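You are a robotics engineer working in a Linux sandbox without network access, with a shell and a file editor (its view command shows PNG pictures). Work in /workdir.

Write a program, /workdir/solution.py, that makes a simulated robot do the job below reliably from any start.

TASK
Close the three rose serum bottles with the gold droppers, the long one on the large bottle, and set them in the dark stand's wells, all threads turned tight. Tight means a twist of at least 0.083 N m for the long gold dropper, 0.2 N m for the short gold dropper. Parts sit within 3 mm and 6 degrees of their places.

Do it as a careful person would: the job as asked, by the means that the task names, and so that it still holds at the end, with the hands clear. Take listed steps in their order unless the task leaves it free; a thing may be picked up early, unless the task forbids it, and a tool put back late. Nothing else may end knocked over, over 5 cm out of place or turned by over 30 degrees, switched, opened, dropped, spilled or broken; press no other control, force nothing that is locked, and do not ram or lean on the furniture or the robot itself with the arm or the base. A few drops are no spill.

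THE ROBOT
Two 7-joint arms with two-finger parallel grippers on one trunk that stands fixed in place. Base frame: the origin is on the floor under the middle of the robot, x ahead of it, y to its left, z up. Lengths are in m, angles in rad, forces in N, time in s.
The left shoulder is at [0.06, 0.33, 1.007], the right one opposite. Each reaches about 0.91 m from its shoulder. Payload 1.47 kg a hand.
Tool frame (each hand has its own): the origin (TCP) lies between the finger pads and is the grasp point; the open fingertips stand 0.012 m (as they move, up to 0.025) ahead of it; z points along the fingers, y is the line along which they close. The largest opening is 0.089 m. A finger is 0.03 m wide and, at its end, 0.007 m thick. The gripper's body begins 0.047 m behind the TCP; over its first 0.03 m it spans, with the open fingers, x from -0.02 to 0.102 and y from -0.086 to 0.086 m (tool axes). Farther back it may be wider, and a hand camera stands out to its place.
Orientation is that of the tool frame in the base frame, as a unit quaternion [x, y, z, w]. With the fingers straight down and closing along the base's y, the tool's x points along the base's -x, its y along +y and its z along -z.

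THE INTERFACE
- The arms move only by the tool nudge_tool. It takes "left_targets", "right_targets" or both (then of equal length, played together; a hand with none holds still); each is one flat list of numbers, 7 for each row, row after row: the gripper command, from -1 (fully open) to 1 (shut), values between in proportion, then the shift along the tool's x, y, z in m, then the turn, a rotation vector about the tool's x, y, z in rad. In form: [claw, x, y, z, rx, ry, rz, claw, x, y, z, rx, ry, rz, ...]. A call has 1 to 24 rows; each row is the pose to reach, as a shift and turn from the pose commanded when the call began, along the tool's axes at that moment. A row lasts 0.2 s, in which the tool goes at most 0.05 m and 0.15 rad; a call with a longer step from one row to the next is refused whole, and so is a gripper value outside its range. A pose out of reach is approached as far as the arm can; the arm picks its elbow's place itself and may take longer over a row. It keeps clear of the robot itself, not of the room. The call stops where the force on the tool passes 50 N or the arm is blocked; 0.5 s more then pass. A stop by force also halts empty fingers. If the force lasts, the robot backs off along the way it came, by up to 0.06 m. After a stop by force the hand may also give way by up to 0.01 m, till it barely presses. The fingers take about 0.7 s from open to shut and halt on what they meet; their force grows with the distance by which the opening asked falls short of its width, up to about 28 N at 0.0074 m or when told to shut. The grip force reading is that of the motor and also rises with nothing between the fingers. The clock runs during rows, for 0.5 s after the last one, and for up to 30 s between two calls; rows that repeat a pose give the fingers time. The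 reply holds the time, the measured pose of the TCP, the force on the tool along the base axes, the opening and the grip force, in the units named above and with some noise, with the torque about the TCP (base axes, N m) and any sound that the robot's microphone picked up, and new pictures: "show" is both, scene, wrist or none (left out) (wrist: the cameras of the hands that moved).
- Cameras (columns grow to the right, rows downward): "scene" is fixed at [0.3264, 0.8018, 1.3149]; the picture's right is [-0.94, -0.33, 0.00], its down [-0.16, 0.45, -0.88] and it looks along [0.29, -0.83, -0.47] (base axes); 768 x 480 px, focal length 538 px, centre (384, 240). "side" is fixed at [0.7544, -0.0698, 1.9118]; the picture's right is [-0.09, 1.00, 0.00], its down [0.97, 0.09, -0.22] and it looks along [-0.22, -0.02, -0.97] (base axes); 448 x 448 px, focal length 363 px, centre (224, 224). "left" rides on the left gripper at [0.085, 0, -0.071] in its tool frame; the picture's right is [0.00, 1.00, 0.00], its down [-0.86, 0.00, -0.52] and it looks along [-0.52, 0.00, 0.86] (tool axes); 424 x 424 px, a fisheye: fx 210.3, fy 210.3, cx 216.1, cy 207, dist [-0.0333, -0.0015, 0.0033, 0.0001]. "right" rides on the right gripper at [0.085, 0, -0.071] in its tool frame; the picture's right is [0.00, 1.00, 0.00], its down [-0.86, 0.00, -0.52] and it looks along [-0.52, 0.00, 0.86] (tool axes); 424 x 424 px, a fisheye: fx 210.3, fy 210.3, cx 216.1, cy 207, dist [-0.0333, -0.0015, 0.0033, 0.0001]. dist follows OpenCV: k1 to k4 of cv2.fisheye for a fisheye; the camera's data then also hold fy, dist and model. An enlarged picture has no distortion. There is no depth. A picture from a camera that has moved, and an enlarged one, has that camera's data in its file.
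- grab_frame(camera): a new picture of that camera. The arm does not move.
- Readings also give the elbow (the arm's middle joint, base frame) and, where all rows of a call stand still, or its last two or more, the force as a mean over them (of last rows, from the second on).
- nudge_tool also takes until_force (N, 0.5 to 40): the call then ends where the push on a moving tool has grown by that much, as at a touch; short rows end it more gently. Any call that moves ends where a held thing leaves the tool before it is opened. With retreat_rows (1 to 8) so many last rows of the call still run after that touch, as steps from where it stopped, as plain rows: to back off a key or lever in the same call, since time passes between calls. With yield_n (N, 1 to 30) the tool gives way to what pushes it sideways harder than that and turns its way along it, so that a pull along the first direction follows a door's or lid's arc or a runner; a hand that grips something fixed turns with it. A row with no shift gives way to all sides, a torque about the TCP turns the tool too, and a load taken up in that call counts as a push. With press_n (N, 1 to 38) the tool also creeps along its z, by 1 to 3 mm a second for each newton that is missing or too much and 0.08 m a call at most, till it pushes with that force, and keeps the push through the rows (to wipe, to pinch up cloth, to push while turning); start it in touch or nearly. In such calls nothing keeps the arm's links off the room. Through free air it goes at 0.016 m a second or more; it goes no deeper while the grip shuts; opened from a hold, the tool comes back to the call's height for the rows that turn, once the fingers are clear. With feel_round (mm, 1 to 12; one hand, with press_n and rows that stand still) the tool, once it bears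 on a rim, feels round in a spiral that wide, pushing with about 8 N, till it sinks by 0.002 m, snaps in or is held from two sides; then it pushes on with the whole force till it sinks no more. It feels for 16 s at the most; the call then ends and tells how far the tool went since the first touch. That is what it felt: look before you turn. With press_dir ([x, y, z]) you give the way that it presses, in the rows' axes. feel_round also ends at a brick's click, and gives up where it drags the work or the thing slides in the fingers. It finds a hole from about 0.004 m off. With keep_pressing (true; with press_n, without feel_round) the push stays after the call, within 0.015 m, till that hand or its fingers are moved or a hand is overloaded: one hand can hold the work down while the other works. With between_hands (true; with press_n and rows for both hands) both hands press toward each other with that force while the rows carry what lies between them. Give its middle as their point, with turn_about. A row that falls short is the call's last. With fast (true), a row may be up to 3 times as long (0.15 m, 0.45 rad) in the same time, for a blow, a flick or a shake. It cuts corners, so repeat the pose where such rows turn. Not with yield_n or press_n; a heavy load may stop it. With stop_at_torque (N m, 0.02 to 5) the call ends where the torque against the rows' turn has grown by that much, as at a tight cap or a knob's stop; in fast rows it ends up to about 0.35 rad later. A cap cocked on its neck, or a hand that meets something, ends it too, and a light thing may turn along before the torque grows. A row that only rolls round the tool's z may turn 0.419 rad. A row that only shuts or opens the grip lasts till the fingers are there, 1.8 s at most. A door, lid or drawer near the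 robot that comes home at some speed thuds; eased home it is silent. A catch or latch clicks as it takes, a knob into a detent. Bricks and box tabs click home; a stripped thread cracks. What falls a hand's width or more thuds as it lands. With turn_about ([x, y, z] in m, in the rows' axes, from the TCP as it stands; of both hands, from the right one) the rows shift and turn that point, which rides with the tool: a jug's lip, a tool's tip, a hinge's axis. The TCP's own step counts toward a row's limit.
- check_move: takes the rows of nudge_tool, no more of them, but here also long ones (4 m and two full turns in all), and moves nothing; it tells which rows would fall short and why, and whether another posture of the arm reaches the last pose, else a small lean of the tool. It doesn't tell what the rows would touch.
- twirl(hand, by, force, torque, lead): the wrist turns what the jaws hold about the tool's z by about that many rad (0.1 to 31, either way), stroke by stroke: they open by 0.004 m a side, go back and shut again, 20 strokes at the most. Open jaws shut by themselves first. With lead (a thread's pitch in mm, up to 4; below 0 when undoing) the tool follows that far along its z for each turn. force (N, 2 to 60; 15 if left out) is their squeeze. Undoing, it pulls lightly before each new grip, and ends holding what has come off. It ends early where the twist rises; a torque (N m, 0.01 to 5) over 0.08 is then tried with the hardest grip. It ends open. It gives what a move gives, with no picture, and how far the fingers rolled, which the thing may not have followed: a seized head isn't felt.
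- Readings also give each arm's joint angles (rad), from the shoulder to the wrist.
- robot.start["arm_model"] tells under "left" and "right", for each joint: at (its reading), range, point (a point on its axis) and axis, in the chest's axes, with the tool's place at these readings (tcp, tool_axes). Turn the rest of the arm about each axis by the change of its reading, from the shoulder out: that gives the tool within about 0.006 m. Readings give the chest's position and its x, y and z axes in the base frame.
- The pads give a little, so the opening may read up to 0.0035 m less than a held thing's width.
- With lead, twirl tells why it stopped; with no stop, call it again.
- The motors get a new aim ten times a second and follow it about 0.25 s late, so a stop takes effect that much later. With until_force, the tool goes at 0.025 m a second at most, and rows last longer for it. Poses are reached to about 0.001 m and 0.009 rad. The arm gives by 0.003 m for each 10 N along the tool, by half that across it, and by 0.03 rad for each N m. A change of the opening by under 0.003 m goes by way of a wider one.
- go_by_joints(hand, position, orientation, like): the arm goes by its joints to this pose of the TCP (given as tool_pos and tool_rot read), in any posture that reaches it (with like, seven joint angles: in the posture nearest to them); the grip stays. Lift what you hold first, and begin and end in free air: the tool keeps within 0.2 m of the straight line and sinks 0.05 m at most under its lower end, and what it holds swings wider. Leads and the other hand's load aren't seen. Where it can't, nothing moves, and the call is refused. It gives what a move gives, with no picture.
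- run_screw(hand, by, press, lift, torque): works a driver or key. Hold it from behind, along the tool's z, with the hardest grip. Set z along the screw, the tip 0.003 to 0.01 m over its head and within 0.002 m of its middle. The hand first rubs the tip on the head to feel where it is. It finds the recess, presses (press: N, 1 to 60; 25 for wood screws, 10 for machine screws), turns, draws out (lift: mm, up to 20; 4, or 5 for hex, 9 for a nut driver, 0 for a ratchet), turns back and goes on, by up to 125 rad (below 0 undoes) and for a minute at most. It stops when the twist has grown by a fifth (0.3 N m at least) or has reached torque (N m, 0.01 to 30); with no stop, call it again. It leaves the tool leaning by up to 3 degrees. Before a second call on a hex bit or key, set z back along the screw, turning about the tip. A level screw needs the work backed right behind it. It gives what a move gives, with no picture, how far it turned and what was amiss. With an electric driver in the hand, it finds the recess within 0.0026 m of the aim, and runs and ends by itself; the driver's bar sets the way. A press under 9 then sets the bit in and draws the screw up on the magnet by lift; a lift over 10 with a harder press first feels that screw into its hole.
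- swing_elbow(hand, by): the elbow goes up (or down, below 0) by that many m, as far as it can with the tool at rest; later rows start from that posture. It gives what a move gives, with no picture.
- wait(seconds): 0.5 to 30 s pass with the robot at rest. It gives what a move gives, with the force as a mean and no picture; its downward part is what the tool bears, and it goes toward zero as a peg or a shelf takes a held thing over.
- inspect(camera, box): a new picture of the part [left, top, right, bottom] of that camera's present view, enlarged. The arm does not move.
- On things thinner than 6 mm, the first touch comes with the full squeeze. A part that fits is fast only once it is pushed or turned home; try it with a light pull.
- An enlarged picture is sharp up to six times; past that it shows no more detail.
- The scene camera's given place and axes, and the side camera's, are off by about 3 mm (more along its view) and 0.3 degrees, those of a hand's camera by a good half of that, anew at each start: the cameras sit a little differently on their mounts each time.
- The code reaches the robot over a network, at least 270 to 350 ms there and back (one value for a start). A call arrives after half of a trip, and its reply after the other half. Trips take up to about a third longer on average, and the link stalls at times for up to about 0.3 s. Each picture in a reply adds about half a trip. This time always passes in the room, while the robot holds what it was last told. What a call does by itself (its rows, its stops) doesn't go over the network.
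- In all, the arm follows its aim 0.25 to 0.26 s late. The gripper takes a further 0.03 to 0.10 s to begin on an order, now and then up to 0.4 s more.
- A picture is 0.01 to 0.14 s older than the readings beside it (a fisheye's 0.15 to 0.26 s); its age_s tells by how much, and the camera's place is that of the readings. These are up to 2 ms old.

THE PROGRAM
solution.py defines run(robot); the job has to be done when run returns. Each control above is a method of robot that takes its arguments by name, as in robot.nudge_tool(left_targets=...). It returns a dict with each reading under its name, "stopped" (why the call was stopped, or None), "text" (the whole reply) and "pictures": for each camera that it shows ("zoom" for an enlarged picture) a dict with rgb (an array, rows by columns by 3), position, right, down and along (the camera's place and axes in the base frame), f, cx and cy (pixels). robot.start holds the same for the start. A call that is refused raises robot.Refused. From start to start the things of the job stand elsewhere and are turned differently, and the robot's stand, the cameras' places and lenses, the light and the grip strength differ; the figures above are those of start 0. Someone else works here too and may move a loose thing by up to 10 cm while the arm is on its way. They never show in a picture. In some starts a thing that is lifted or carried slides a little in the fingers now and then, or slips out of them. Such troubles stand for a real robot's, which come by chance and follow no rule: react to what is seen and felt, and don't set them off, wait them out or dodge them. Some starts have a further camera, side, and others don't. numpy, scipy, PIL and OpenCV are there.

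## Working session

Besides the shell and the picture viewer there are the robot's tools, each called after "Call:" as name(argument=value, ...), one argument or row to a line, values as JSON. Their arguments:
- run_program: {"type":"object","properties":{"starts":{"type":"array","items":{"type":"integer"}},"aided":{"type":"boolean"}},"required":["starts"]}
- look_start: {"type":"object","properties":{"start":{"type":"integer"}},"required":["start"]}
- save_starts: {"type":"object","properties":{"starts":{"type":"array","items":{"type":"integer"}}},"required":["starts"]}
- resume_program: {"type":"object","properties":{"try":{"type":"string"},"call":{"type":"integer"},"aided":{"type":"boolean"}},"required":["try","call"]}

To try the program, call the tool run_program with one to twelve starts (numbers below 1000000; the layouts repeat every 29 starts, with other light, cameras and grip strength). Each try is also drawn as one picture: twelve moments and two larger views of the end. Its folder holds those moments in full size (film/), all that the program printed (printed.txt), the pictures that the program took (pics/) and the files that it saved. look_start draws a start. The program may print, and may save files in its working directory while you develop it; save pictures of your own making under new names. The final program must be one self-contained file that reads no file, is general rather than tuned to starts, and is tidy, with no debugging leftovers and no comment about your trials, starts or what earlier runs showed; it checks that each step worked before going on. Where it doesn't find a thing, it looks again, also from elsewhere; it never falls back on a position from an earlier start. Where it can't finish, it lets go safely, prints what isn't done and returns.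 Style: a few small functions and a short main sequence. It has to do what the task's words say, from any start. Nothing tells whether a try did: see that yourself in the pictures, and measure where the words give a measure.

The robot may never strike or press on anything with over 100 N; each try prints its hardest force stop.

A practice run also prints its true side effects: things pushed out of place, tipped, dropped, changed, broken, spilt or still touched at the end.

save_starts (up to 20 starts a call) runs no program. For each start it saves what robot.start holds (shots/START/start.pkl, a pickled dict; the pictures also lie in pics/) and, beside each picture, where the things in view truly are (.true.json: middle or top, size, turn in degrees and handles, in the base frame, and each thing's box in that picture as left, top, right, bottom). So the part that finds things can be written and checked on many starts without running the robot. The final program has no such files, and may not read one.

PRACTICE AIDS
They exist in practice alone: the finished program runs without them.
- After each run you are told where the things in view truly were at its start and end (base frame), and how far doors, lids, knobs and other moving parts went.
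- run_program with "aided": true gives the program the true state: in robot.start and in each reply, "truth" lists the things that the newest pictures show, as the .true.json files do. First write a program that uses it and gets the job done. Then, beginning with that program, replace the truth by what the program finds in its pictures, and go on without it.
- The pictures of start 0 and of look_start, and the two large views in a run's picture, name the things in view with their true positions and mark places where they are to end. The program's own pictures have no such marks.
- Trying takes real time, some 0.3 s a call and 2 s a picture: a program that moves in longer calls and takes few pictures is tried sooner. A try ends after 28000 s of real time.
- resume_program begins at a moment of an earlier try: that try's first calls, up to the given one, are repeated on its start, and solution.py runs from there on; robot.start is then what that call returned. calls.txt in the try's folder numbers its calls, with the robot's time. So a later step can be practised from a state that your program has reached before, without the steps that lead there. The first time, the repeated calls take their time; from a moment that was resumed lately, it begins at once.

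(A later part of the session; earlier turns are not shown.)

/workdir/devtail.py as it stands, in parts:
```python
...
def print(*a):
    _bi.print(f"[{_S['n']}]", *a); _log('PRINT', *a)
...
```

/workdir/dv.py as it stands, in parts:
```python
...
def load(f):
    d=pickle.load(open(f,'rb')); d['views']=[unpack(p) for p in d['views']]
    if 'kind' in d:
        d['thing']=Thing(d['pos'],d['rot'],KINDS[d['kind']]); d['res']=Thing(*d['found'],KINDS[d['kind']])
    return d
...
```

```bash
cd /workdir && cat src/b_vision.py
```

```text
# ---------------------------------------------------------------- seeing

CAMERA_MOUNT = np.array([0.085, 0.0, -0.0705])
CAMERA_AXES = np.array([[0, 1, 0], [-0.856, 0, -0.517], [-0.517, 0, 0.856]])
GOOD_FIT = 0.25


def yellow(r, g, b):
    return (g - b) / g - 0.5 * (r - g) / r


def red(r, g, b):
    return (r - g) / r


def dark(r, g, b):
    return -(r + g + b) / np.percentile(r + g + b, 90)


def project(lens, axes, eye, points):
    d = (np.asarray(points) - eye) @ axes.T
    if lens.get("model") == "fisheye":
        r = np.maximum(np.hypot(d[..., 0], d[..., 1]), 1e-9)
        angle = np.arctan2(r, d[..., 2])
        scale = np.polyval([*lens["dist"][::-1], 1], angle ** 2) * angle / r
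    else:
        scale = 1 / d[..., 2]
    return d[..., :2] * (lens["f"] * scale)[..., None] + [lens["cx"] - 0.5, lens["cy"] - 0.5]


class View:
    """A hand camera's picture, with the camera's place in the frame of the tool readings."""

    def __init__(self, picture, tcp, mount):
        self.lens, self.tcp = picture, tcp
        self.axes = np.array([picture["right"], picture["down"], picture["along"]])
        self.tool = Rot.from_matrix(self.axes.T @ CAMERA_AXES)
        self.eye = tcp + self.tool.apply(mount)
        self.rgb = picture["rgb"].astype(np.float32) + 4
        self.maps = {}
        self.sharpness, self.gap = (1.3, 2.5) if picture.get("model") == "fisheye" else (2.0, 5)

    def project(self, points):
        return project(self.lens, self.axes, self.eye, points)

    def shows(self, points):
        """Whether points lie inside the picture and clear of the open hand."""
        rays = (points - self.eye) @ self.tool.as_matrix()
        past_tool, aside = -rays[..., 0] / rays[..., 2], np.abs(rays[..., 1]) / rays[..., 2]
        inside = np.linalg.norm(self.project(points) - self.rgb.shape[0] / 2, axis=-1) < 200
        return inside & (rays[..., 2] > 0) & (past_tool < np.where(aside < 0.4, 1.8, 0.8))

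    def sample(self, colour, pixels, blur=0.5):
        """A measure of colour at the pixels; nan outside the picture."""
        if (colour, blur) not in self.maps:
            channels = cv2.split(cv2.GaussianBlur(self.rgb, (0, 0), blur))
            self.maps[colour, blur] = colour(*channels).astype(np.float32)
        grid = pixels.reshape(-1, pixels.shape[-2], 2).astype(np.float32)
        values = cv2.remap(self.maps[colour, blur], grid, None, cv2.INTER_LINEAR, borderValue=np.nan)
        return values.reshape(pixels.shape[:-1])

    def hull(self, corners):
        """The corners of a convex part that make its outline, their pixels, and each edge's length and normal."""
        corners = corners[cv2.convexHull(self.project(corners).astype(np.float32), returnPoints=False)[:, 0]]
        pixels = self.project(corners)
        edges = np.roll(pixels, -1, 0) - pixels
        lengths = np.linalg.norm(edges, axis=1) + 1e-9
        return corners, pixels, lengths, edges[:, ::-1] * [1, -1] / lengths[:, None]

    def covers(self, parts, pixels):
        covered = np.zeros(len(pixels), bool)
        for _, corners, _, normals in map(self.hull, parts):
            covered |= (pixels @ normals.T < (normals * corners).sum(1)).all(1)
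        return covered

    def outline(self, parts, gap):
        """Points in space along the outline of some convex parts, and its normals in the picture."""
        points, normals = [], []
        for corners, _, lengths, outward in map(self.hull, parts):
            ends = np.r_[0, np.cumsum(lengths)]
            marks = np.arange(gap / 2, ends[-1], gap)
            i = np.searchsorted(ends, marks) - 1
            share = ((marks - ends[i]) / lengths[i])[:, None]
            points.append(corners[i] * (1 - share) + np.roll(corners, -1, 0)[i] * share)
            normals.append(outward[i])
        points, normals = np.vstack(points), np.vstack(normals)
        free = ~self.covers(parts, self.project(points) + normals)
        return points[free], normals[free]

    def contrast(self, colour, points, normals, probe):
        """How clearly the colour drops across an outline, from -1 to 1."""
        pixels, blur = self.project(points), max(round(probe) / 2, 0.5)
        drop = self.sample(colour, pixels - probe * normals, blur) - self.sample(colour, pixels + probe * normals, blur)
        drop = np.nan_to_num(drop)
        return np.mean(drop / (np.abs(drop) + 0.15), -1)


def climb(score, spread, rounds=12, count=200):
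    """The step that scores best, by the cross-entropy method.  score(steps, coarseness) rates many."""
    random = np.random.RandomState(0)
    best, cov = np.zeros(len(spread)), np.diag(np.square(spread))
    for i in range(rounds):
        steps = np.clip(np.vstack([best, random.multivariate_normal(best, cov, count)]), -3 * spread, 3 * spread)
        elite = steps[np.argsort(-score(steps, (1 - i / (rounds - 1)) ** 2))[:count // 10]]
        best = elite[0] if i < 4 else elite[:5].mean(0)
        cov = 0.3 * cov + np.cov(elite.T)
    return best


def edges_of(thing, view, others=()):
    """(colour, points, normals) for each set of edges by which a thing shows in a view."""
    shape, teat = thing.shape(), [thing.world(part) for part in thing.kind.teat]
    points, normals = view.outline(shape, view.gap)
    if thing.kind is STAND:
        wells = [thing.world(lathe((radius, 18)) + [x, 0, 0]) for x, _, radius in WELLS]
        wells = [well for well in wells if all(flat_distance(other.pos, well.mean(0)) > 0.008 for other in others)]
        sets = [(red, points, normals)] + ([(dark, *view.outline(wells, view.gap))] if wells else [])
    else:
        heights = thing.local(points)[:, 2]
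        keep = (heights > thing.kind.label_top) | ((heights < 0.005) & thing.lying)
        keep &= ~view.covers(teat, view.project(points))
        points, normals = points[keep], normals[keep]
        if teat:
            rim, outward = view.outline(teat, view.gap)
            on_collar = view.covers(shape, view.project(rim) + view.gap * outward)
            points, normals = np.vstack([points, rim[on_collar]]), np.vstack([normals, -outward[on_collar]])
        sets = [(yellow, points, normals)]
    hiding = [part for other in others if flat_distance(other.pos, thing.pos) < 0.2 for part in other.shape()]
    for i, (colour, points, normals) in enumerate(sets):
        pixels = view.project(points)
        seen = ~view.covers(hiding, pixels) & ((pixels > 0) & (pixels < len(view.rgb))).all(1)
        if seen.sum() > 8:
            sets[i] = colour, points[seen], normals[seen]
    return sets


def fit(thing, views, spread, others=(), frame=Rot.identity()):
    """Shift and turn a thing till its outline suits the views; returns it and a score for each view.

    spread tells how far to search: three shifts and three turns, along the axes of frame."""
    spread = np.array(spread, float)
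    for wide in (1.0, 0.2):
        edges = [edges_of(thing, view, others) for view in views]
        pivot = thing.at(thing.kind.waist)

        def scores(steps, coarseness):
            turns = Rot.from_rotvec(frame.apply(steps[:, 3:])).as_matrix().transpose(0, 2, 1)
            pivots = (pivot + frame.apply(steps[:, :3]))[:, None]
            slack = 3 * spread[:3].max() * wide * coarseness
            return np.array([np.mean([view.contrast(colour, (points - pivot) @ turns + pivots, normals,
                                                    view.sharpness + slack * view.lens["f"])
                                      for colour, points, normals in sets], 0)
                             for view, sets in zip(views, edges)])

        step = climb(lambda *args: scores(*args).mean(0), spread * wide)
        turn = Rot.from_rotvec(frame.apply(step[3:]))
        thing = replace(thing, pos=pivot + frame.apply(step[:3]) + turn.apply(thing.pos - pivot), rot=turn * thing.rot)
    return thing, scores(step[None], 0)[:, 0]


def mount_error(views, opening):
    """How far a camera sits from its nominal place, from views of its open fingers, each in turn."""
    def plate(half_width, end, inner, outer):
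        arc = np.linspace(0, np.pi / 2, 7)
        rim = [(half_width - 3 + 3 * np.cos(a), end - 3 + 3 * np.sin(a)) for a in arc] + [(half_width, -28)]
        return np.vstack([block((-x, x), (inner, outer), (z,)) for x, z in rim]) + [0, opening / 2, 0]

    edges = []
    for view, side in zip(views, (-1, 1) * len(views)):
        finger = [plate(15.5, 12, 2, 7) * [1, side, 1], plate(14.5, 11, 0, 2) * [1, side, 1]]
        points, normals = view.outline([view.tool.apply(part) + view.tcp for part in finger], gap=3)
        at_end = view.tool.inv().apply(points - view.tcp)[:, 2] > 0.002
        edges.append((view, points[at_end], normals[at_end]))

    def score(steps, coarseness):
        return np.mean([view.contrast(dark, points - view.tool.apply(steps)[:, None], normals, 2 + 10 * coarseness)
                        for view, points, normals in edges], 0)

    return climb(score, np.full(3, 0.002), rounds=18)


class Survey:
    """Level maps of the table, pieced together from wide views."""
    CELL = 0.002
    X, Y = np.meshgrid(np.arange(0.33, 0.95, CELL), np.arange(-0.56, 0.64, CELL), indexing="ij")
    GRID = np.dstack([X, Y, np.zeros_like(X)])

    def __init__(self, views, board=None):
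        self.views = views
        tones = self.layers(yellow, BOARD_TOP)
        self.board = board or self.rectangle(BOARD, np.nanmedian(tones, 0), BOARD_TOP, range(80, 101))
        self.casts = np.nanmedian(tones[:, self.board.covers(self.GRID)], 1)[:, None, None]

    def layers(self, colour, z):
        """Each view's colour at the height z; nan where the view does not show it."""
        points = self.GRID + z * UP
        return np.array([np.where(view.shows(points), view.sample(colour, view.project(points)), np.nan)
                         for view in self.views])

    def rectangle(self, kind, values, z, degrees, band=0.012):
        """The rectangular thing across whose border the values drop most."""
        values = np.nan_to_num(values, nan=np.nanmedian(values)).astype(np.float32)
        cells = int((np.hypot(*kind.size) / 2 + band) / self.CELL)
        grid = np.mgrid[-cells:cells + 1, -cells:cells + 1, :1][..., 0].transpose(1, 2, 0) * self.CELL
        found = []
        for rot in map(spin, np.radians(degrees)):
            outside = (np.abs(grid @ rot.as_matrix())[..., :2] - kind.size / 2).max(-1)
            inner, outer = (outside <= 0) & (outside > -band), (outside > 0) & (outside < band)
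            match = cv2.filter2D(values, -1, (inner / inner.sum() - outer / outer.sum()).astype(np.float32))
            i = np.unravel_index(match.argmax(), match.shape)
            found.append((match[i], Thing(self.GRID[i] + z * UP, rot, kind)))
        return max(found, key=lambda f: f[0])[1]

    def table_edge(self):
        """x of the table's front edge."""
        beside = np.abs(self.Y[0] - self.board.pos[1]) < BOARD.size[0] / 2
        tones = [np.nanmedian(self.layers(colour, TABLE_TOP)[:, :, beside], (0, 2)) for colour in (dark, yellow)]
        drop = -np.gradient(gaussian_filter(np.nan_to_num(tones[0] + 2 * tones[1]), 1.5))
        gap = self.board.pos[0] - BOARD.size[1] / 2 - self.X[:, 0]
        return self.X[np.argmax(np.where((gap > 0.008) & (gap < 0.1), drop, -np.inf)), 0]

    def crate(self):
        """The light wooden crate of spare bottles behind the board."""
        z = TABLE_TOP + 0.022
        wood = np.nanmedian(self.layers(yellow, z) - self.casts + self.layers(red, z), 0)
        wood[self.X < self.board.pos[0] + BOARD.size[1] / 2] = np.nan
        return self.rectangle(CRATE, np.clip(wood, -0.1, 0.2), TABLE_TOP, range(84, 97, 2))

    def stand(self):
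        z = BOARD_TOP + STAND.top
        wood = np.nanmedian(self.layers(red, z) - np.maximum(self.layers(yellow, z) - self.casts, 0) * 2, 0)
        guess = self.rectangle(STAND, wood, BOARD_TOP, range(0, 180, 3))
        views = [view for view in self.views if view.shows(guess.pos)] or self.views
        ways = [fit(way, views, [0.003] * 3 + [0, 0, 0.02]) for way in (guess, guess.reversed())]
        return max(ways, key=lambda way: way[1].sum())[0]

    def rack(self):
        black = np.nanmedian(self.layers(dark, BOARD_TOP + 0.006) - 3 * self.layers(red, BOARD_TOP + 0.006), 0)
        black[flat_distance(self.GRID, self.board.pos) > 0.42] = np.nan
        black[self.X < self.board.pos[0] - BOARD.size[1] / 2 - 0.03] = np.nan
        return self.rectangle(RACK, black, BOARD_TOP, range(0, 180, 3))

    def amber_spots(self, heights, zone):
        """Places in the zone where the views agree on something amber at these heights, clearest first."""
        levels = []
        for z in heights:
            layers = np.sort(self.layers(yellow, z) - self.casts, 0)
            count = np.isfinite(layers).sum(0)
            levels.append(np.where(count >= 5, layers[1], np.where(count >= 2, layers[0], 0)))
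        amber = gaussian_filter(np.mean(np.clip(levels, 0, 0.3), 0) * zone, 1.5)
        peaks = (amber == maximum_filter(amber, 11)) & (amber > 0.03)
        return self.GRID[peaks][np.argsort(-amber[peaks])]

    def rated(self, guesses, spread, others):
        """The guesses fitted to the views that show them, the best first, without hopeless ones."""
        found = []
        for guess in guesses:
            views = [view for view in self.views if view.shows(guess.at(guess.kind.waist))]
            if len(views) > 1:
                thing, scores = fit(guess, views, spread, others)
                found.append((np.mean(scores), thing))
        return [thing for score, thing in sorted(found, key=lambda pair: -pair[0]) if score > 0.15]
```

```bash
cd /workdir && cat devtail.py ed.py lg.sh kin.py; ls runs; ls runs/011_start32 | head -30
```

```text
# ================================================================ development tracing
import pickle as _pk, time as _tm, traceback as _tb, builtins as _bi
np.set_printoptions(precision=4, suppress=True, linewidth=200)
_S = dict(n=0, truth={}, seen={}, k=0, log=None, time=0)
def _log(*a):
    _bi.print(*a, file=_S['log'], flush=True)
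def print(*a):
    _bi.print(f"[{_S['n']}]", *a); _log('PRINT', *a)
_NAMES = ('small rose', 'large rose', 'short gold', 'long gold', 'dark wood', 'pipette h')
def _true_pose(t):
    c = np.array(t['centre']); return c
def _note_truth(o):
    T = o.get('truth')
    if T is None: return
    T = T['things'] if isinstance(T, dict) else T
    _S['now'] = [t for t in T if t['name'].startswith(_NAMES)]
    _S['all'] = T
    for t in _S['now']:
        _S['seen'][(t['name'], tuple(t['centre']))] = t
class _Proxy:
    def __init__(s, r): s.r = r; s.start = r.start; s.Refused = r.Refused; s.last = dict(r.start); _note_truth(r.start)
    def __getattr__(s, name):
        def f(**k):
            try: o = getattr(s.r, name)(**k)
            except Exception as e:
                _log('REFUSED', name, str(e)[:300]); raise
            _S['n'] += 1; s.last.update(o); _S['last'] = s.last
            if o.get('pictures'): _note_truth(o)
            h = k.get('hand') or k.get('camera') or ('left' if 'left_targets' in k else 'right')
            if name in ('inspect', 'grab_frame'):
                _log(_S['n'], name, h, 'T', [(t['name'][:7], t['centre'], t['tilt']) for t in _S.get('now', [])]); return o
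            g = lambda x: o.get(h + '_' + x, s.last.get(h + '_' + x))
            rows = len(k.get(h + '_targets', [])) // 7
            ex = [l for l in o['text'].split('\n') if not l.startswith(('left', 'right', 'chest', 'time_s'))]
            _log(_S['n'], f"t={o.get('time_s')}", name[:6], h[0], rows, {a: b for a, b in k.items() if a in ('until_force', 'by', 'torque', 'press_n')} or '', 'p', g('tool_pos'), 'F', g('contact_force'),
                 'T', g('wrist_torque'), 'w', g('gripper_width'), 'q', np.round(g('joint angles'), 1).tolist(), 'ez', g('elbow')[2], ex or '')
            return o
        return f
def _pack(v):
    lens = dict(v.lens); lens['rgb'] = cv2.imencode('.png', lens['rgb'])[1]
    return lens, v.tcp, v.tool.inv().apply(v.eye - v.tcp)
def _dump(name, obj):
    _S['k'] += 1; fn = f"d{_S['n']:03d}_{_S['k']:03d}_{name}.pkl"; _pk.dump(obj, open(fn, 'wb')); return fn
def _kname(k): return next(n for n, v in dict(SMALL=SMALL, LARGE=LARGE, SHORT=SHORT, LONG=LONG, STAND=STAND, RACK=RACK, CSMALL=CAPPED[SMALL], CLARGE=CAPPED[LARGE]).items() if v is k)
def _vs_truth(th):
    key = {'small bottle': 'small rose', 'large bottle': 'large rose', 'short dropper': 'short gold', 'long dropper': 'long gold', 'stand': 'dark wood'}[th.kind.name]
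    mid = {'small rose': .029, 'large rose': .056, 'short gold': -.010, 'long gold': -.036, 'dark wood': .01}[key]
    c = th.at(mid); T = [t for t in _S.get('now', []) if t['name'].startswith(key)]
    if not T: return ''
    t = min(T, key=lambda t: np.linalg.norm(c - t['centre']))
    return f"err {np.round((c - t['centre']) * 1000, 1)} true {t['centre']} tilt {t['tilt']} yaw {t['yaw']}"
_fit = fit
def fit(thing, views, spread, *a, **k):
    found, sc = _fit(thing, views, spread, *a, **k)
    if views[0].lens.get('model') != 'fisheye':
        fn = _dump('fit', dict(kind=_kname(thing.kind), pos=thing.pos, rot=thing.rot, views=[_pack(v) for v in views], spread=spread, found=(found.pos, found.rot), scores=sc, truth=_S.get('now')))
        _log('   FIT', _kname(thing.kind), found.pos, 'moved', np.round((found.pos - thing.pos) * 1000, 1), 'tilt %.1f' % np.degrees(found.tilt), 'sc', sc.round(2), _vs_truth(found), fn[:8])
    return found, sc
_wide = wide_views
def wide_views(*a, **k):
    _S['seen'] = {}; v = _wide(*a, **k); _dump('wide', dict(views=[_pack(x) for x in v], truth=list(_S['seen'].values()))); return v
_me = mount_error
def mount_error(views, o):
    e = _me(views, o); _dump('mount', dict(views=[_pack(x) for x in views], o=o)); _log('   MOUNT', e * 1000); return e
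def _traced(name):
    f = globals()[name]
    def g(*a, **k):
        d = [f"{x.kind.name}@{x.pos}" if isinstance(x, Thing) else f"->{x.pos}" for x in [getattr(y, 'end', y) for y in a] if isinstance(x, Pose)]
        _log('>>', name, *d, f'cpu {_tm.process_time():.0f}')
        try: return f(*a, **k)
        except Trouble as e:
            _log('!!', name, e); raise
    globals()[name] = g
for _n in ('look_round', 'transfer', 'hold', 'screw_tight', 'let_go', 'carry', 'park_one', 'close_bottle', 'fill_wells', 'check_result', 'search'): _traced(_n)
_lr = look_round
def look_round(arms, bench):
    _lr(arms, bench)
    _log('   BENCH board', bench.board.pos, 'edge %.3f' % bench.edge, 'crate', bench.crate.pos, 'rack', bench.rack.pos, 'stand', bench.stand.pos, 'missing', [k.name for k in bench.missing()])
    for t in bench.bottles + bench.droppers: _log('   FOUND', _kname(t.kind), t.pos, 'tilt %.0f' % np.degrees(t.tilt), t.tight)
_run = run
def run(robot):
    _S['log'] = open('log.txt', 'w')
    try: _run(_Proxy(robot))
    except Exception:
        _log(_tb.format_exc()); _bi.print(_tb.format_exc()[-900:])
    _log('END cpu', _tm.process_time())
class F:
    def __init__(s,p): s.p=p if '/' in p or p.endswith('.py') else __import__('glob').glob(f'/workdir/src/{p}_*.py')[0]; s.s=open(s.p).read()
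    def rep(s,a,b):
        assert s.s.count(a)==1,(s.s.count(a),a); s.s=s.s.replace(a,b); open(s.p,'w').write(s.s); return s
    def between(s,a,b,new):
        i=s.s.index(a); j=s.s.index(b,i) if b else len(s.s); s.s=s.s[:i]+new+s.s[j:]; open(s.p,'w').write(s.s); return s
#!/bin/bash
# lg.sh run from to : compact log
awk -v a=$2 -v b=${3:-9999} '{ if ($1 ~ /^[0-9]+$/) n=$1; if (n>=a && n<=b) print }' /workdir/runs/$1/log.txt | grep -v -E '^[0-9]+ (inspect|grab_frame)' | sed -E "s/nudge_ //; s/\{'until_force': ([0-9]+)\}/u\1/; s/: the force on the tool changed by as much.*//; s/, /,/g; s/ T \[[^]]*\]//" | cut -c1-${W:-175}
import numpy as np
from scipy.spatial.transform import Rotation as Rot
from scipy.optimize import least_squares
class Kin:
    def __init__(s,start,h):
        m=start['arm_model'][h]; s.m=m
        s.at=np.array(m['at']); s.rng=np.array(m['range']); s.chest=np.array(start['chest position'])
        s.pt=np.array(m['point'])+s.chest; s.ax=np.array(m['axis']); s.ax/=np.linalg.norm(s.ax,axis=1)[:,None]
        s.tcp=np.array(m['tcp'])+s.chest; s.R=Rot.from_matrix(np.array(m['tool_axes']).T).as_matrix()
    def fk(s,q):
        Rs=Rot.from_rotvec(s.ax*(np.asarray(q)-s.at)[:,None]).as_matrix()
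        R=np.eye(3); t=np.zeros(3); pts=[]; axs=[]
        for i in range(7):
            pts.append(R@s.pt[i]+t); axs.append(R@s.ax[i])
            t=t+R@(s.pt[i]-Rs[i]@s.pt[i]); R=R@Rs[i]
        return R@s.tcp+t,R@s.R,np.array(pts),np.array(axs)
    def ik(s,p,R,q0,margin=0.05,it=80):
        q=np.array(q0,float); Rm=R.as_matrix()
        for _ in range(it):
            t,Rt,pts,axs=s.fk(q)
            e=np.r_[p-t,0.3*Rot.from_matrix(Rm@Rt.T).as_rotvec()]
            if np.linalg.norm(e)<2e-4: return q
            J=np.vstack([np.cross(axs,t-pts).T,0.3*axs.T])
            dq=J.T@np.linalg.solve(J@J.T+1e-4*np.eye(6),e)
            q=np.clip(q+dq*min(1,0.3/np.abs(dq).max()),s.rng[:,0]+margin,s.rng[:,1]-margin)
        return None
003_start1
004_start1
005_start1
006_start0
006_start15
006_start23
006_start8
007_start1
007_start4
008_start1
008_start4
009_start1
009_start4
010_start0
010_start11
010_start15
010_start19
010_start2
010_start21
010_start23
010_start28
010_start5
010_start7
010_start8
010_start9
011_start32
011_start35
011_start39
011_start41
011_start42
011_start43
011_start45
011_start46
011_start47
011_start49
011_start8
011_start9
calls.txt
d009_001_mount.pkl
d018_002_mount.pkl
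d044_003_wide.pkl
d048_004_fit.pkl
d048_005_fit.pkl
d048_006_fit.pkl
d048_007_fit.pkl
d048_008_fit.pkl
d048_009_fit.pkl
d053_010_fit.pkl
d053_011_fit.pkl
d057_012_fit.pkl
d057_013_fit.pkl
d061_014_fit.pkl
d061_015_fit.pkl
d066_016_fit.pkl
d100_017_wide.pkl
d104_018_fit.pkl
d104_019_fit.pkl
d104_020_fit.pkl
d104_021_fit.pkl
d104_022_fit.pkl
d104_023_fit.pkl
d109_024_fit.pkl
d109_025_fit.pkl
d113_026_fit.pkl
d113_027_fit.pkl
d117_028_fit.pkl
d117_029_fit.pkl
```

```bash
cd /workdir && W=230 ./lg.sh 011_start32 62 74; echo ...; W=230 ./lg.sh 011_start32 118 240 | grep -v FIT | head -90; python - <<'E'
import pickle
s=pickle.load(open('shots/0/start.pkl','rb'))
for h in ('left','right'):
    m=s['arm_model'][h]; print(h); 
    for k in m: print(' ',k,m[k])
E
```

```text
62 t=165.3 l 24  p [0.6261,0.3438,0.9543] F [-0.1,-0.5,0.1] w 0.0889 q [-0.0,0.3,0.0,1.7,0.0,1.2,1.5] ez 1.267 
63 t=166.5 l 2  p [0.6302,0.3554,0.9554] F [0.5,-0.4,0.5] w 0.0889 q [-0.0,0.3,-0.0,1.6,0.0,1.2,1.5] ez 1.2645 
65 t=170.9 l 15  p [0.6302,0.3528,0.9552] F [0.0,0.8,-0.1] w 0.0889 q [-0.2,0.4,0.2,1.6,-0.1,1.2,0.0] ez 1.2632 
   FIT SMALL [0.6302 0.3542 0.7631] moved [-0.1  0.2 -0.8] tilt 0.0 sc [0.43 0.45] err [0.2 0.2 0.1] true [0.63,0.354,0.792] tilt 0 yaw 160.0 d066_016
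67 t=175.4 l 2  p [0.6303,0.3545,0.9547] F [0.4,-0.1,0.1] w 0.0297 q [-0.2,0.4,0.2,1.6,-0.1,1.2,0.0] ez 1.2632 
68 t=181.0 l 24 u5 p [0.6299,0.353,0.8513] F [-0.1,-0.5,-0.1] w 0.0297 q [-0.2,0.5,0.2,1.8,-0.1,0.9,0.0] ez 1.2465 
69 t=183.3 l 7 u5 p [0.6307,0.3552,0.8322] F [-0.4,0.5,-0.2] w 0.0297 q [-0.2,0.5,0.2,1.8,-0.1,0.9,0.0] ez 1.2401 
70 t=184.5 l 2  p [0.6298,0.354,0.8324] F [-0.7,-0.7,-0.7] w 0.0297 q [-0.2,0.5,0.2,1.8,-0.1,0.9,0.0] ez 1.244 
71 t=185.7 l 1  p [0.6298,0.3539,0.8324] F [-0.3,0.7,0.4] w 0.0158 q [-0.2,0.5,0.2,1.8,-0.1,0.9,0.0] ez 1.2421 
>> carry ->[ 0.4722 -0.0377  0.8323] small bottle@[0.6302 0.3542 0.7631] cpu 31
72 t=190.8 l 20 u5 p [0.6299,0.3533,0.9092] F [-0.6,0.2,0.2] w 0.0 q [-0.2,0.4,0.2,1.7,-0.1,1.0,0.0] ez 1.2576 ['stopped in row 20 (left hand): the held thing left the tool; the commanded pose is now the measured one']
!! carry the left hand met something on its way
!! transfer the left hand met something on its way
PRINT Trouble: the left hand met something on its way
>> let_go cpu 31
73 t=192.2 l 1  p [0.6299,0.3533,0.9092] F [0.6,0.3,0.0] w 0.02 q [-0.2,0.4,0.2,1.7,-0.1,1.0,0.0] ez 1.2576 
74 t=193.8 l 4  p [0.6303,0.3528,0.9566] F [0.1,-0.5,0.2] w 0.02 q [-0.2,0.4,0.2,1.6,-0.1,1.2,0.0] ez 1.2657 
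...
118 t=330.5 l 2  p [0.6295,0.3233,0.9545] F [-0.4,0.9,0.3] w 0.0889 q [-0.1,0.3,0.2,1.6,-0.1,1.2,0.8] ez 1.2634 
120 t=334.8 l 15  p [0.629,0.3242,0.9554] F [1.3,0.0,-0.5] w 0.0889 q [-0.3,0.4,0.4,1.6,-0.2,1.2,-0.7] ez 1.2613 
   BENCH board [0.552 0.082 0.763] edge 0.430 crate [0.752 0.248 0.755] rack [ 0.586 -0.116  0.763] stand [0.5354 0.1572 0.7615] missing []
   FOUND LARGE [0.508  0.339  0.7632] tilt 0 False
   FOUND SMALL [0.4953 0.0353 0.764 ] tilt 0 False
   FOUND SMALL [0.6298 0.3584 0.77  ] tilt 82 False
   FOUND SHORT [ 0.5859 -0.1651  0.8665] tilt 0 False
   FOUND LONG [ 0.5861 -0.1174  0.8667] tilt 0 False
   FOUND SHORT [ 0.5862 -0.0696  0.8668] tilt 0 False
>> transfer small bottle@[0.4953 0.0353 0.764 ] ->[0.4725 0.022  0.763 ] cpu 83
122 t=345.8 l 13  p [0.4953,0.0344,0.9537] F [0.2,0.7,-0.5] w 0.0889 q [-0.1,0.3,0.7,1.8,-0.2,1.1,-1.4] ez 1.2799 
124 t=350.1 l 15  p [0.4948,0.0364,0.9577] F [0.1,0.7,0.9] w 0.0889 q [0.1,0.2,0.5,1.8,-0.1,1.1,0.2] ez 1.283 
126 t=353.4 l 2  p [0.4944,0.0366,0.9554] F [-0.8,-0.7,-0.7] w 0.0294 q [0.1,0.2,0.5,1.8,-0.1,1.1,0.2] ez 1.2846 
127 t=359.0 l 24 u5 p [0.495,0.0344,0.8512] F [-0.1,0.1,0.2] w 0.0294 q [0.1,0.4,0.5,2.0,-0.2,0.9,0.2] ez 1.2626 
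128 t=361.2 l 7 u5 p [0.4953,0.0342,0.8318] F [-0.3,0.0,-0.3] w 0.0294 q [0.1,0.4,0.5,2.0,-0.3,0.8,0.3] ez 1.2574 
129 t=362.5 l 2  p [0.4951,0.0353,0.832] F [0.4,-0.2,0.4] w 0.0294 q [0.1,0.4,0.5,2.0,-0.3,0.8,0.3] ez 1.2604 
130 t=363.7 l 2  p [0.4952,0.0353,0.833] F [-0.1,-0.3,-0.6] w 0.0294 q [0.1,0.4,0.5,2.0,-0.3,0.8,0.3] ez 1.2604 
131 t=364.9 l 1  p [0.4951,0.0352,0.8329] F [-0.2,0.0,0.7] w 0.0156 q [0.1,0.4,0.5,2.0,-0.3,0.8,0.3] ez 1.2604 
>> carry ->[0.4727 0.0219 0.8323] small bottle@[0.495  0.0354 0.7636] cpu 87
132 t=367.0 l 6 u5 p [0.4956,0.0353,0.8504] F [-0.3,0.1,0.1] w 0.0156 q [0.1,0.4,0.5,2.0,-0.2,0.9,0.2] ez 1.2631 
133 t=368.4 l 3  p [0.4737,0.0229,0.8488] F [0.2,0.0,-0.9] w 0.0156 q [0.1,0.3,0.5,2.0,-0.2,0.8,0.3] ez 1.2654 
135 t=370.1 l 1 u3 p [0.4733,0.0229,0.8464] F [0.8,-0.2,-0.6] w 0.0156 q [0.1,0.3,0.5,2.0,-0.2,0.8,0.3] ez 1.2683 
136 t=371.4 l 2  p [0.473,0.0211,0.8467] F [-0.1,0.2,0.0] w 0.0156 q [0.1,0.3,0.5,2.0,-0.2,0.8,0.3] ez 1.267 
137 t=372.7 l 2  p [0.4731,0.0212,0.8468] F [0.7,-0.6,-0.2] w 0.0156 q [0.1,0.3,0.5,2.0,-0.2,0.8,0.3] ez 1.267 
138 t=373.9 l 2  p [0.4728,0.0229,0.8459] F [-0.2,-0.3,-0.5] w 0.0156 q [0.1,0.3,0.5,2.0,-0.2,0.8,0.3] ez 1.2675 
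140 t=376.1 l 3 u3 p [0.4716,0.0225,0.8382] F [0.4,1.0,-1.1] w 0.0156 q [0.1,0.4,0.5,2.0,-0.2,0.8,0.3] ez 1.2674 
141 t=377.3 l 2  p [0.4731,0.0224,0.8371] F [0.5,0.1,-0.8] w 0.0156 q [0.1,0.4,0.5,2.0,-0.2,0.8,0.3] ez 1.2635 
142 t=379.2 l 15 u3 p [0.4728,0.0224,0.833] F [-0.6,-0.2,0.4] w 0.0156 q [0.1,0.4,0.5,2.0,-0.3,0.8,0.3] ez 1.2653 ["stopped in row 5 (left hand)
143 t=380.5 l 1  p [0.472,0.0219,0.8328] F [-0.4,0.0,1.0] w 0.0294 q [0.1,0.4,0.5,2.0,-0.3,0.8,0.3] ez 1.2653 
144 t=382.7 l 7  p [0.4737,0.0217,0.9563] F [-0.2,-0.1,0.3] w 0.0294 q [0.1,0.2,0.6,1.9,-0.1,1.1,0.2] ez 1.2866 
145 t=384.9 l 7  p [0.4715,0.023,0.9538] F [0.0,0.2,0.2] w 0.0294 q [0.2,0.2,0.5,1.9,-0.1,1.1,0.9] ez 1.2885 
147 t=389.3 l 15  p [0.4719,0.0221,0.955] F [-0.1,0.5,0.0] w 0.0294 q [0.1,0.2,0.6,1.9,-0.1,1.1,-0.7] ez 1.2869 
>> close_bottle small bottle@[0.4728 0.0229 0.7628] cpu 88
>> hold small bottle@[0.4728 0.0229 0.7628] cpu 88
149 t=395.3 l 21  p [0.3599,0.5196,1.0824] F [0.5,0.1,0.4] w 0.0294 q [-0.7,-0.4,0.1,2.1,0.0,1.4,-0.0] ez 1.2957 
150 t=398.7 go_by_ l 0  p [0.4499,-0.0002,1.0392] F [0.1,-0.6,0.9] w 0.0294 q [0.3,-0.3,0.6,2.5,-2.0,0.8,-0.7] ez 1.2981 
151 t=400.3 l 4  p [0.406,0.0233,0.956] F [0.4,0.4,-1.5] w 0.0467 q [0.3,-0.1,0.8,2.6,-1.8,1.1,-0.6] ez 1.3038 
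152 t=405.9 l 24 u5 p [0.4058,0.0234,0.8454] F [0.5,-0.1,-0.8] w 0.0467 q [0.4,0.4,0.7,2.6,-2.0,1.6,-0.3] ez 1.2586 
153 t=410.4 l 18 u5 p [0.4067,0.0229,0.7851] F [-0.5,1.0,-0.5] w 0.0467 q [0.5,0.7,0.6,2.5,-2.1,1.7,-0.3] ez 1.2106 
154 t=415.6 r 22  p [0.4726,0.0206,0.9543] F [-1.2,0.2,-0.2] w 0.0888 q [-0.1,0.4,0.9,1.8,-0.3,1.2,1.0] ez 1.269 
156 t=419.9 r 15  p [0.4732,0.0251,0.9555] F [-0.4,0.8,0.4] w 0.0888 q [-0.3,0.5,1.2,1.7,-0.5,1.2,-0.4] ez 1.2476 
158 t=424.9 l 16 u5 p [0.4652,0.0231,0.7871] F [-0.2,0.5,0.0] w 0.0467 q [0.5,0.7,0.6,2.4,-2.2,1.6,-0.3] ez 1.2105 
159 t=426.1 l 1  p [0.4644,0.0234,0.7869] F [0.0,0.9,0.4] w 0.0241 q [0.5,0.7,0.6,2.4,-2.2,1.6,-0.3] ez 1.2116 
160 t=427.3 r 2  p [0.4725,0.0239,0.9554] F [0.1,0.1,-0.5] w 0.0888 q [-0.3,0.5,1.2,1.7,-0.5,1.2,-0.4] ez 1.2512 
162 t=431.6 r 15  p [0.4726,0.0225,0.9556] F [0.1,-0.6,-0.3] w 0.0888 q [-0.0,0.4,0.9,1.7,-0.3,1.2,1.0] ez 1.2685 
>> transfer short dropper@[ 0.5859 -0.1651  0.8665] ->[0.4726 0.0233 0.8142] small bottle@[0.4726 0.0233 0.7642] cpu 89
164 t=435.9 r 8  p [0.5831,-0.1639,0.9493] F [0.8,-0.8,0.4] w 0.0888 q [-0.3,0.4,0.7,1.7,-0.2,1.1,1.0] ez 1.2683 
165 t=437.1 r 2  p [0.5865,-0.1657,0.9569] F [-0.7,0.7,0.4] w 0.0888 q [-0.3,0.4,0.7,1.7,-0.3,1.2,1.0] ez 1.2671 
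167 t=441.5 r 15  p [0.5872,-0.1654,0.9562] F [0.6,0.0,0.7] w 0.0888 q [-0.5,0.4,1.0,1.7,-0.4,1.2,-0.5] ez 1.2591 
169 t=444.8 r 2  p [0.5855,-0.1654,0.9554] F [0.2,-0.3,0.4] w 0.0352 q [-0.5,0.4,1.0,1.7,-0.4,1.2,-0.5] ez 1.2607 
170 t=448.8 r 16 u5 p [0.5877,-0.1658,0.896] F [0.4,-0.1,0.3] w 0.0352 q [-0.5,0.5,0.9,1.8,-0.5,1.1,-0.4] ez 1.2464 
171 t=450.0 r 2  p [0.5853,-0.1656,0.896] F [-0.2,-0.4,-0.5] w 0.0352 q [-0.5,0.5,0.9,1.8,-0.5,1.1,-0.4] ez 1.2457 
172 t=451.3 r 1  p [0.5853,-0.1654,0.8961] F [0.4,0.7,-1.2] w 0.021 q [-0.5,0.5,0.9,1.8,-0.5,1.1,-0.4] ez 1.2486 
>> carry ->[0.4725 0.0232 0.8433] short dropper@[ 0.5856 -0.1654  0.8671] cpu 91
173 t=456.1 r 20 u5 p [0.5836,-0.1655,0.9741] F [-0.2,-0.1,0.9] w 0.021 q [-0.5,0.4,1.0,1.7,-0.4,1.2,-0.5] ez 1.263 
174 t=459.3 r 12  p [0.4744,0.0245,0.9717] F [0.1,-0.7,0.0] w 0.021 q [-0.1,0.4,1.0,1.7,-0.4,1.2,0.2] ez 1.2659 
176 t=465.1 r 21 u3 p [0.4724,0.0234,0.9033] F [-0.5,-0.8,0.4] w 0.021 q [-0.1,0.5,1.0,1.8,-0.4,1.1,0.2] ez 1.2544 
178 t=467.2 r 3 u3 p [0.4727,0.0235,0.8939] F [0.2,-0.7,-0.5] w 0.021 q [-0.1,0.5,0.9,1.8,-0.5,1.0,0.2] ez 1.2519 
179 t=468.4 r 2  p [0.4715,0.0228,0.8947] F [0.5,0.1,-0.8] w 0.021 q [-0.1,0.5,1.0,1.8,-0.5,1.0,0.2] ez 1.2524 
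180 t=469.6 r 2  p [0.4715,0.0228,0.8947] F [0.0,-0.1,-0.6] w 0.021 q [-0.1,0.5,1.0,1.8,-0.5,1.0,0.2] ez 1.2524 
181 t=470.9 r 2  p [0.4729,0.023,0.8934] F [-0.3,-0.4,0.4] w 0.021 q [-0.1,0.5,0.9,1.8,-0.5,1.0,0.2] ez 1.2534 
183 t=474.2 r 9 u3 p [0.4727,0.0227,0.8652] F [-0.7,-0.2,-0.3] w 0.021 q [-0.1,0.5,0.9,1.9,-0.5,1.0,0.3] ez 1.2428 
185 t=476.3 r 3 u3 p [0.4745,0.0229,0.8565] F [-0.3,-0.7,-0.1] w 0.021 q [-0.1,0.5,0.9,1.9,-0.5,1.0,0.3] ez 1.2408 
186 t=477.5 r 2  p [0.471,0.0235,0.8563] F [0.3,1.0,0.0] w 0.021 q [-0.1,0.5,0.9,1.9,-0.5,1.0,0.3] ez 1.2423 
187 t=478.9 r 2  p [0.4728,0.0233,0.8553] F [-0.3,0.4,-0.3] w 0.021 q [-0.1,0.5,0.9,1.9,-0.5,1.0,0.3] ez 1.2405 
188 t=480.1 r 2  p [0.4715,0.0238,0.8569] F [1.0,-0.2,-0.1] w 0.021 q [-0.1,0.5,0.9,1.9,-0.5,1.0,0.3] ez 1.2416 
189 t=484.6 r 24 u3 p [0.4722,0.0232,0.842] F [0.6,0.3,0.5] w 0.021 q [-0.1,0.6,0.9,1.9,-0.5,0.9,0.3] ez 1.2371 ["stopped in row 18 (right hand)
190 t=485.8 r 1  p [0.4722,0.0232,0.842] F [-0.8,0.1,-0.3] w 0.0351 q [-0.1,0.6,0.9,1.9,-0.5,0.9,0.3] ez 1.2371 
191 t=488.0 r 7  p [0.4722,0.0228,0.954] F [0.5,0.1,0.5] w 0.0351 q [-0.1,0.4,1.0,1.8,-0.4,1.2,0.2] ez 1.2648 
>> screw_tight small bottle@[0.4726 0.0233 0.7642] cpu 92
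192 t=491.6 r 14  p [0.4724,0.0245,0.9555] F [-0.5,-0.6,-0.4] w 0.0351 q [-0.3,0.6,1.3,1.7,-0.6,1.3,-1.2] ez 1.2428 
194 t=496.0 r 15  p [0.4725,0.0227,0.9555] F [-0.7,0.2,0.0] w 0.0351 q [-0.1,0.4,1.0,1.7,-0.3,1.2,0.2] ez 1.262 
196 t=498.1 r 2  p [0.4724,0.0228,0.9554] F [-0.6,-0.3,1.0] w 0.0351 q [-0.1,0.4,1.0,1.7,-0.4,1.2,0.2] ez 1.2675 
197 t=503.7 r 24 u5 p [0.4738,0.0235,0.8551] F [0.1,0.9,0.3] w 0.0351 q [-0.1,0.5,0.9,1.9,-0.5,1.0,0.3] ez 1.2435 
198 t=505.5 r 5 u5 p [0.4733,0.0249,0.8412] F [0.3,-0.3,0.5] w 0.0351 q [-0.0,0.6,0.8,1.9,-0.5,0.9,0.4] ez 1.2369 
199 t=506.8 r 2  p [0.4727,0.0234,0.8433] F [-0.1,0.1,-0.5] w 0.0351 q [-0.0,0.6,0.8,1.9,-0.5,0.9,0.3] ez 1.2355 
200 t=508.0 r 2  p [0.4724,0.0231,0.8407] F [-0.9,0.1,-0.1] w 0.0351 q [-0.0,0.6,0.8,1.9,-0.5,0.9,0.3] ez 1.2365 
201 t=509.3 r 2  p [0.4728,0.0232,0.8432] F [-0.6,-0.6,0.6] w 0.0351 q [-0.0,0.6,0.8,1.9,-0.5,0.9,0.3] ez 1.2391 
202 t=536.9 twirl r 0 {'by': 6.283185307179586,'torque': 0.26} p [0.4725,0.023,0.8393] F [-0.3,-1.2,0.6] w 0.0325 q [0.2,0.5,0.6,1.9,-0.3,0.9,0.2] ez 1.2493 ['fingers rolled: 6.283','strokes: 4']
203 t=560.1 twirl r 0 {'by': 6.283185307179586,'torque': 0.26} p [0.4727,0.0229,0.8373] F [0.0,0.2,0.2] w 0.0325 q [0.2,0.4,0.5,1.9,-0.3,0.9,0.2] ez 1.2535 ['fingers rolled: 2.862','strokes: 4','stopped: the twist at the wrist ros
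204 t=562.3 r 7  p [0.472,0.023,0.9551] F [0.3,0.4,-0.6] w 0.0354 q [0.2,0.3,0.6,1.8,-0.2,1.1,0.1] ez 1.2753 
205 t=564.8 r 8  p [0.4743,0.0232,0.9556] F [-0.8,-0.5,0.4] w 0.0354 q [0.3,0.3,0.5,1.7,-0.1,1.1,0.9] ez 1.2729 
207 t=569.1 r 15  p [0.4718,0.0231,0.9548] F [0.3,-0.5,0.7] w 0.0354 q [0.2,0.3,0.6,1.8,-0.2,1.1,-0.6] ez 1.2734 
>> let_go cpu 93
209 t=575.1 r 22  p [0.3612,-0.5192,1.0802] F [-0.1,-0.7,-0.7] w 0.0354 q [-0.7,-0.4,0.1,2.1,0.0,1.4,-0.0] ez 1.2955 
210 t=576.3 l 1  p [0.4641,0.0233,0.7868] F [0.4,0.6,-0.6] w 0.0442 q [0.5,0.7,0.6,2.4,-2.2,1.6,-0.3] ez 1.2087 
211 t=578.3 l 6  p [0.4053,0.0229,0.7868] F [0.3,0.1,0.7] w 0.0442 q [0.5,0.7,0.6,2.5,-2.1,1.7,-0.3] ez 1.2119 
212 t=581.1 l 10  p [0.4044,0.0225,0.9555] F [0.0,-0.1,-0.7] w 0.0442 q [0.4,-0.1,0.8,2.6,-1.8,1.2,-0.6] ez 1.3003 
213 t=582.8 l 4  p [0.4509,0.0012,1.0396] F [-0.2,0.0,0.2] w 0.0442 q [0.3,-0.3,0.6,2.5,-2.0,0.8,-0.7] ez 1.3008 
214 t=586.0 go_by_ l 0  p [0.3599,0.5196,1.0799] F [0.2,-0.9,0.6] w 0.0442 q [-0.5,-0.4,-0.0,2.1,-0.0,1.4,0.0] ez 1.2994 
left
  at [1.44304, -0.73129, -0.8121, 2.13785, -0.50719, 1.55788, -2.35672]
  range [[-3.05433, 3.05433], [-2.02458, 2.05949], [-3.05433, 3.05433], [-0.05236, 3.15905], [-3.05433, 3.05433], [-1.65806, 3.10669], [-3.05433, 3.05433]]
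  point [[0.06, 0.33, 0.0], [0.06, 0.33, 0.0], [0.0351, 0.5241, 0.2181], [0.0763, 0.5023, 0.2422], [0.3459, 0.2864, 0.3058], [0.3459, 0.2864, 0.3058], [0.3998, 0.2327, 0.2089]]
  axis [[0.0, 0.0, -1.0], [0.9919, 0.1274, 0.0], [0.0851, -0.6623, -0.7444], [0.6135, 0.6234, -0.4846], [-0.7079, 0.7062, 0.0123], [0.7063, 0.7079, 0.0012], [-0.0014, -0.0004, 1.0]]
  slides [False, False, False, False, False, False, False]
  tcp [0.4, 0.2328, 0.0591]
  tool_axes [[-1.0, -0.0006, -0.0014], [-0.0006, 1.0, 0.0004], [0.0014, 0.0004, -1.0]]
right
  at [-0.81489, -0.27105, 0.1679, 2.07415, 0.04608, 1.33518, 2.47784]
  range [[-3.05433, 3.05433], [-2.02458, 2.05949], [-3.05433, 3.05433], [-0.05236, 3.15905], [-3.05433, 3.05433], [-1.65806, 3.10669], [-3.05433, 3.05433]]
  point [[0.06, -0.33, 0.0], [0.06, -0.33, 0.0], [0.0062, -0.2729, 0.2823], [0.0468, -0.3032, 0.2962], [0.3255, -0.5167, 0.2915], [0.3255, -0.5167, 0.2915], [0.3854, -0.5635, 0.1945]]
  axis [[0.0, 0.0, 1.0], [0.7276, 0.686, 0.0], [-0.1837, 0.1949, 0.9635], [0.6069, 0.7935, -0.0448], [0.766, -0.599, -0.2334], [0.616, 0.7877, 0.0], [0.0, 0.0, -1.0]]
  slides [False, False, False, False, False, False, False]
  tcp [0.3854, -0.5635, 0.0447]
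  tool_axes [[-1.0, -0.0001, 0.0], [-0.0001, 1.0, 0.0], [0.0, 0.0, -1.0]]
```

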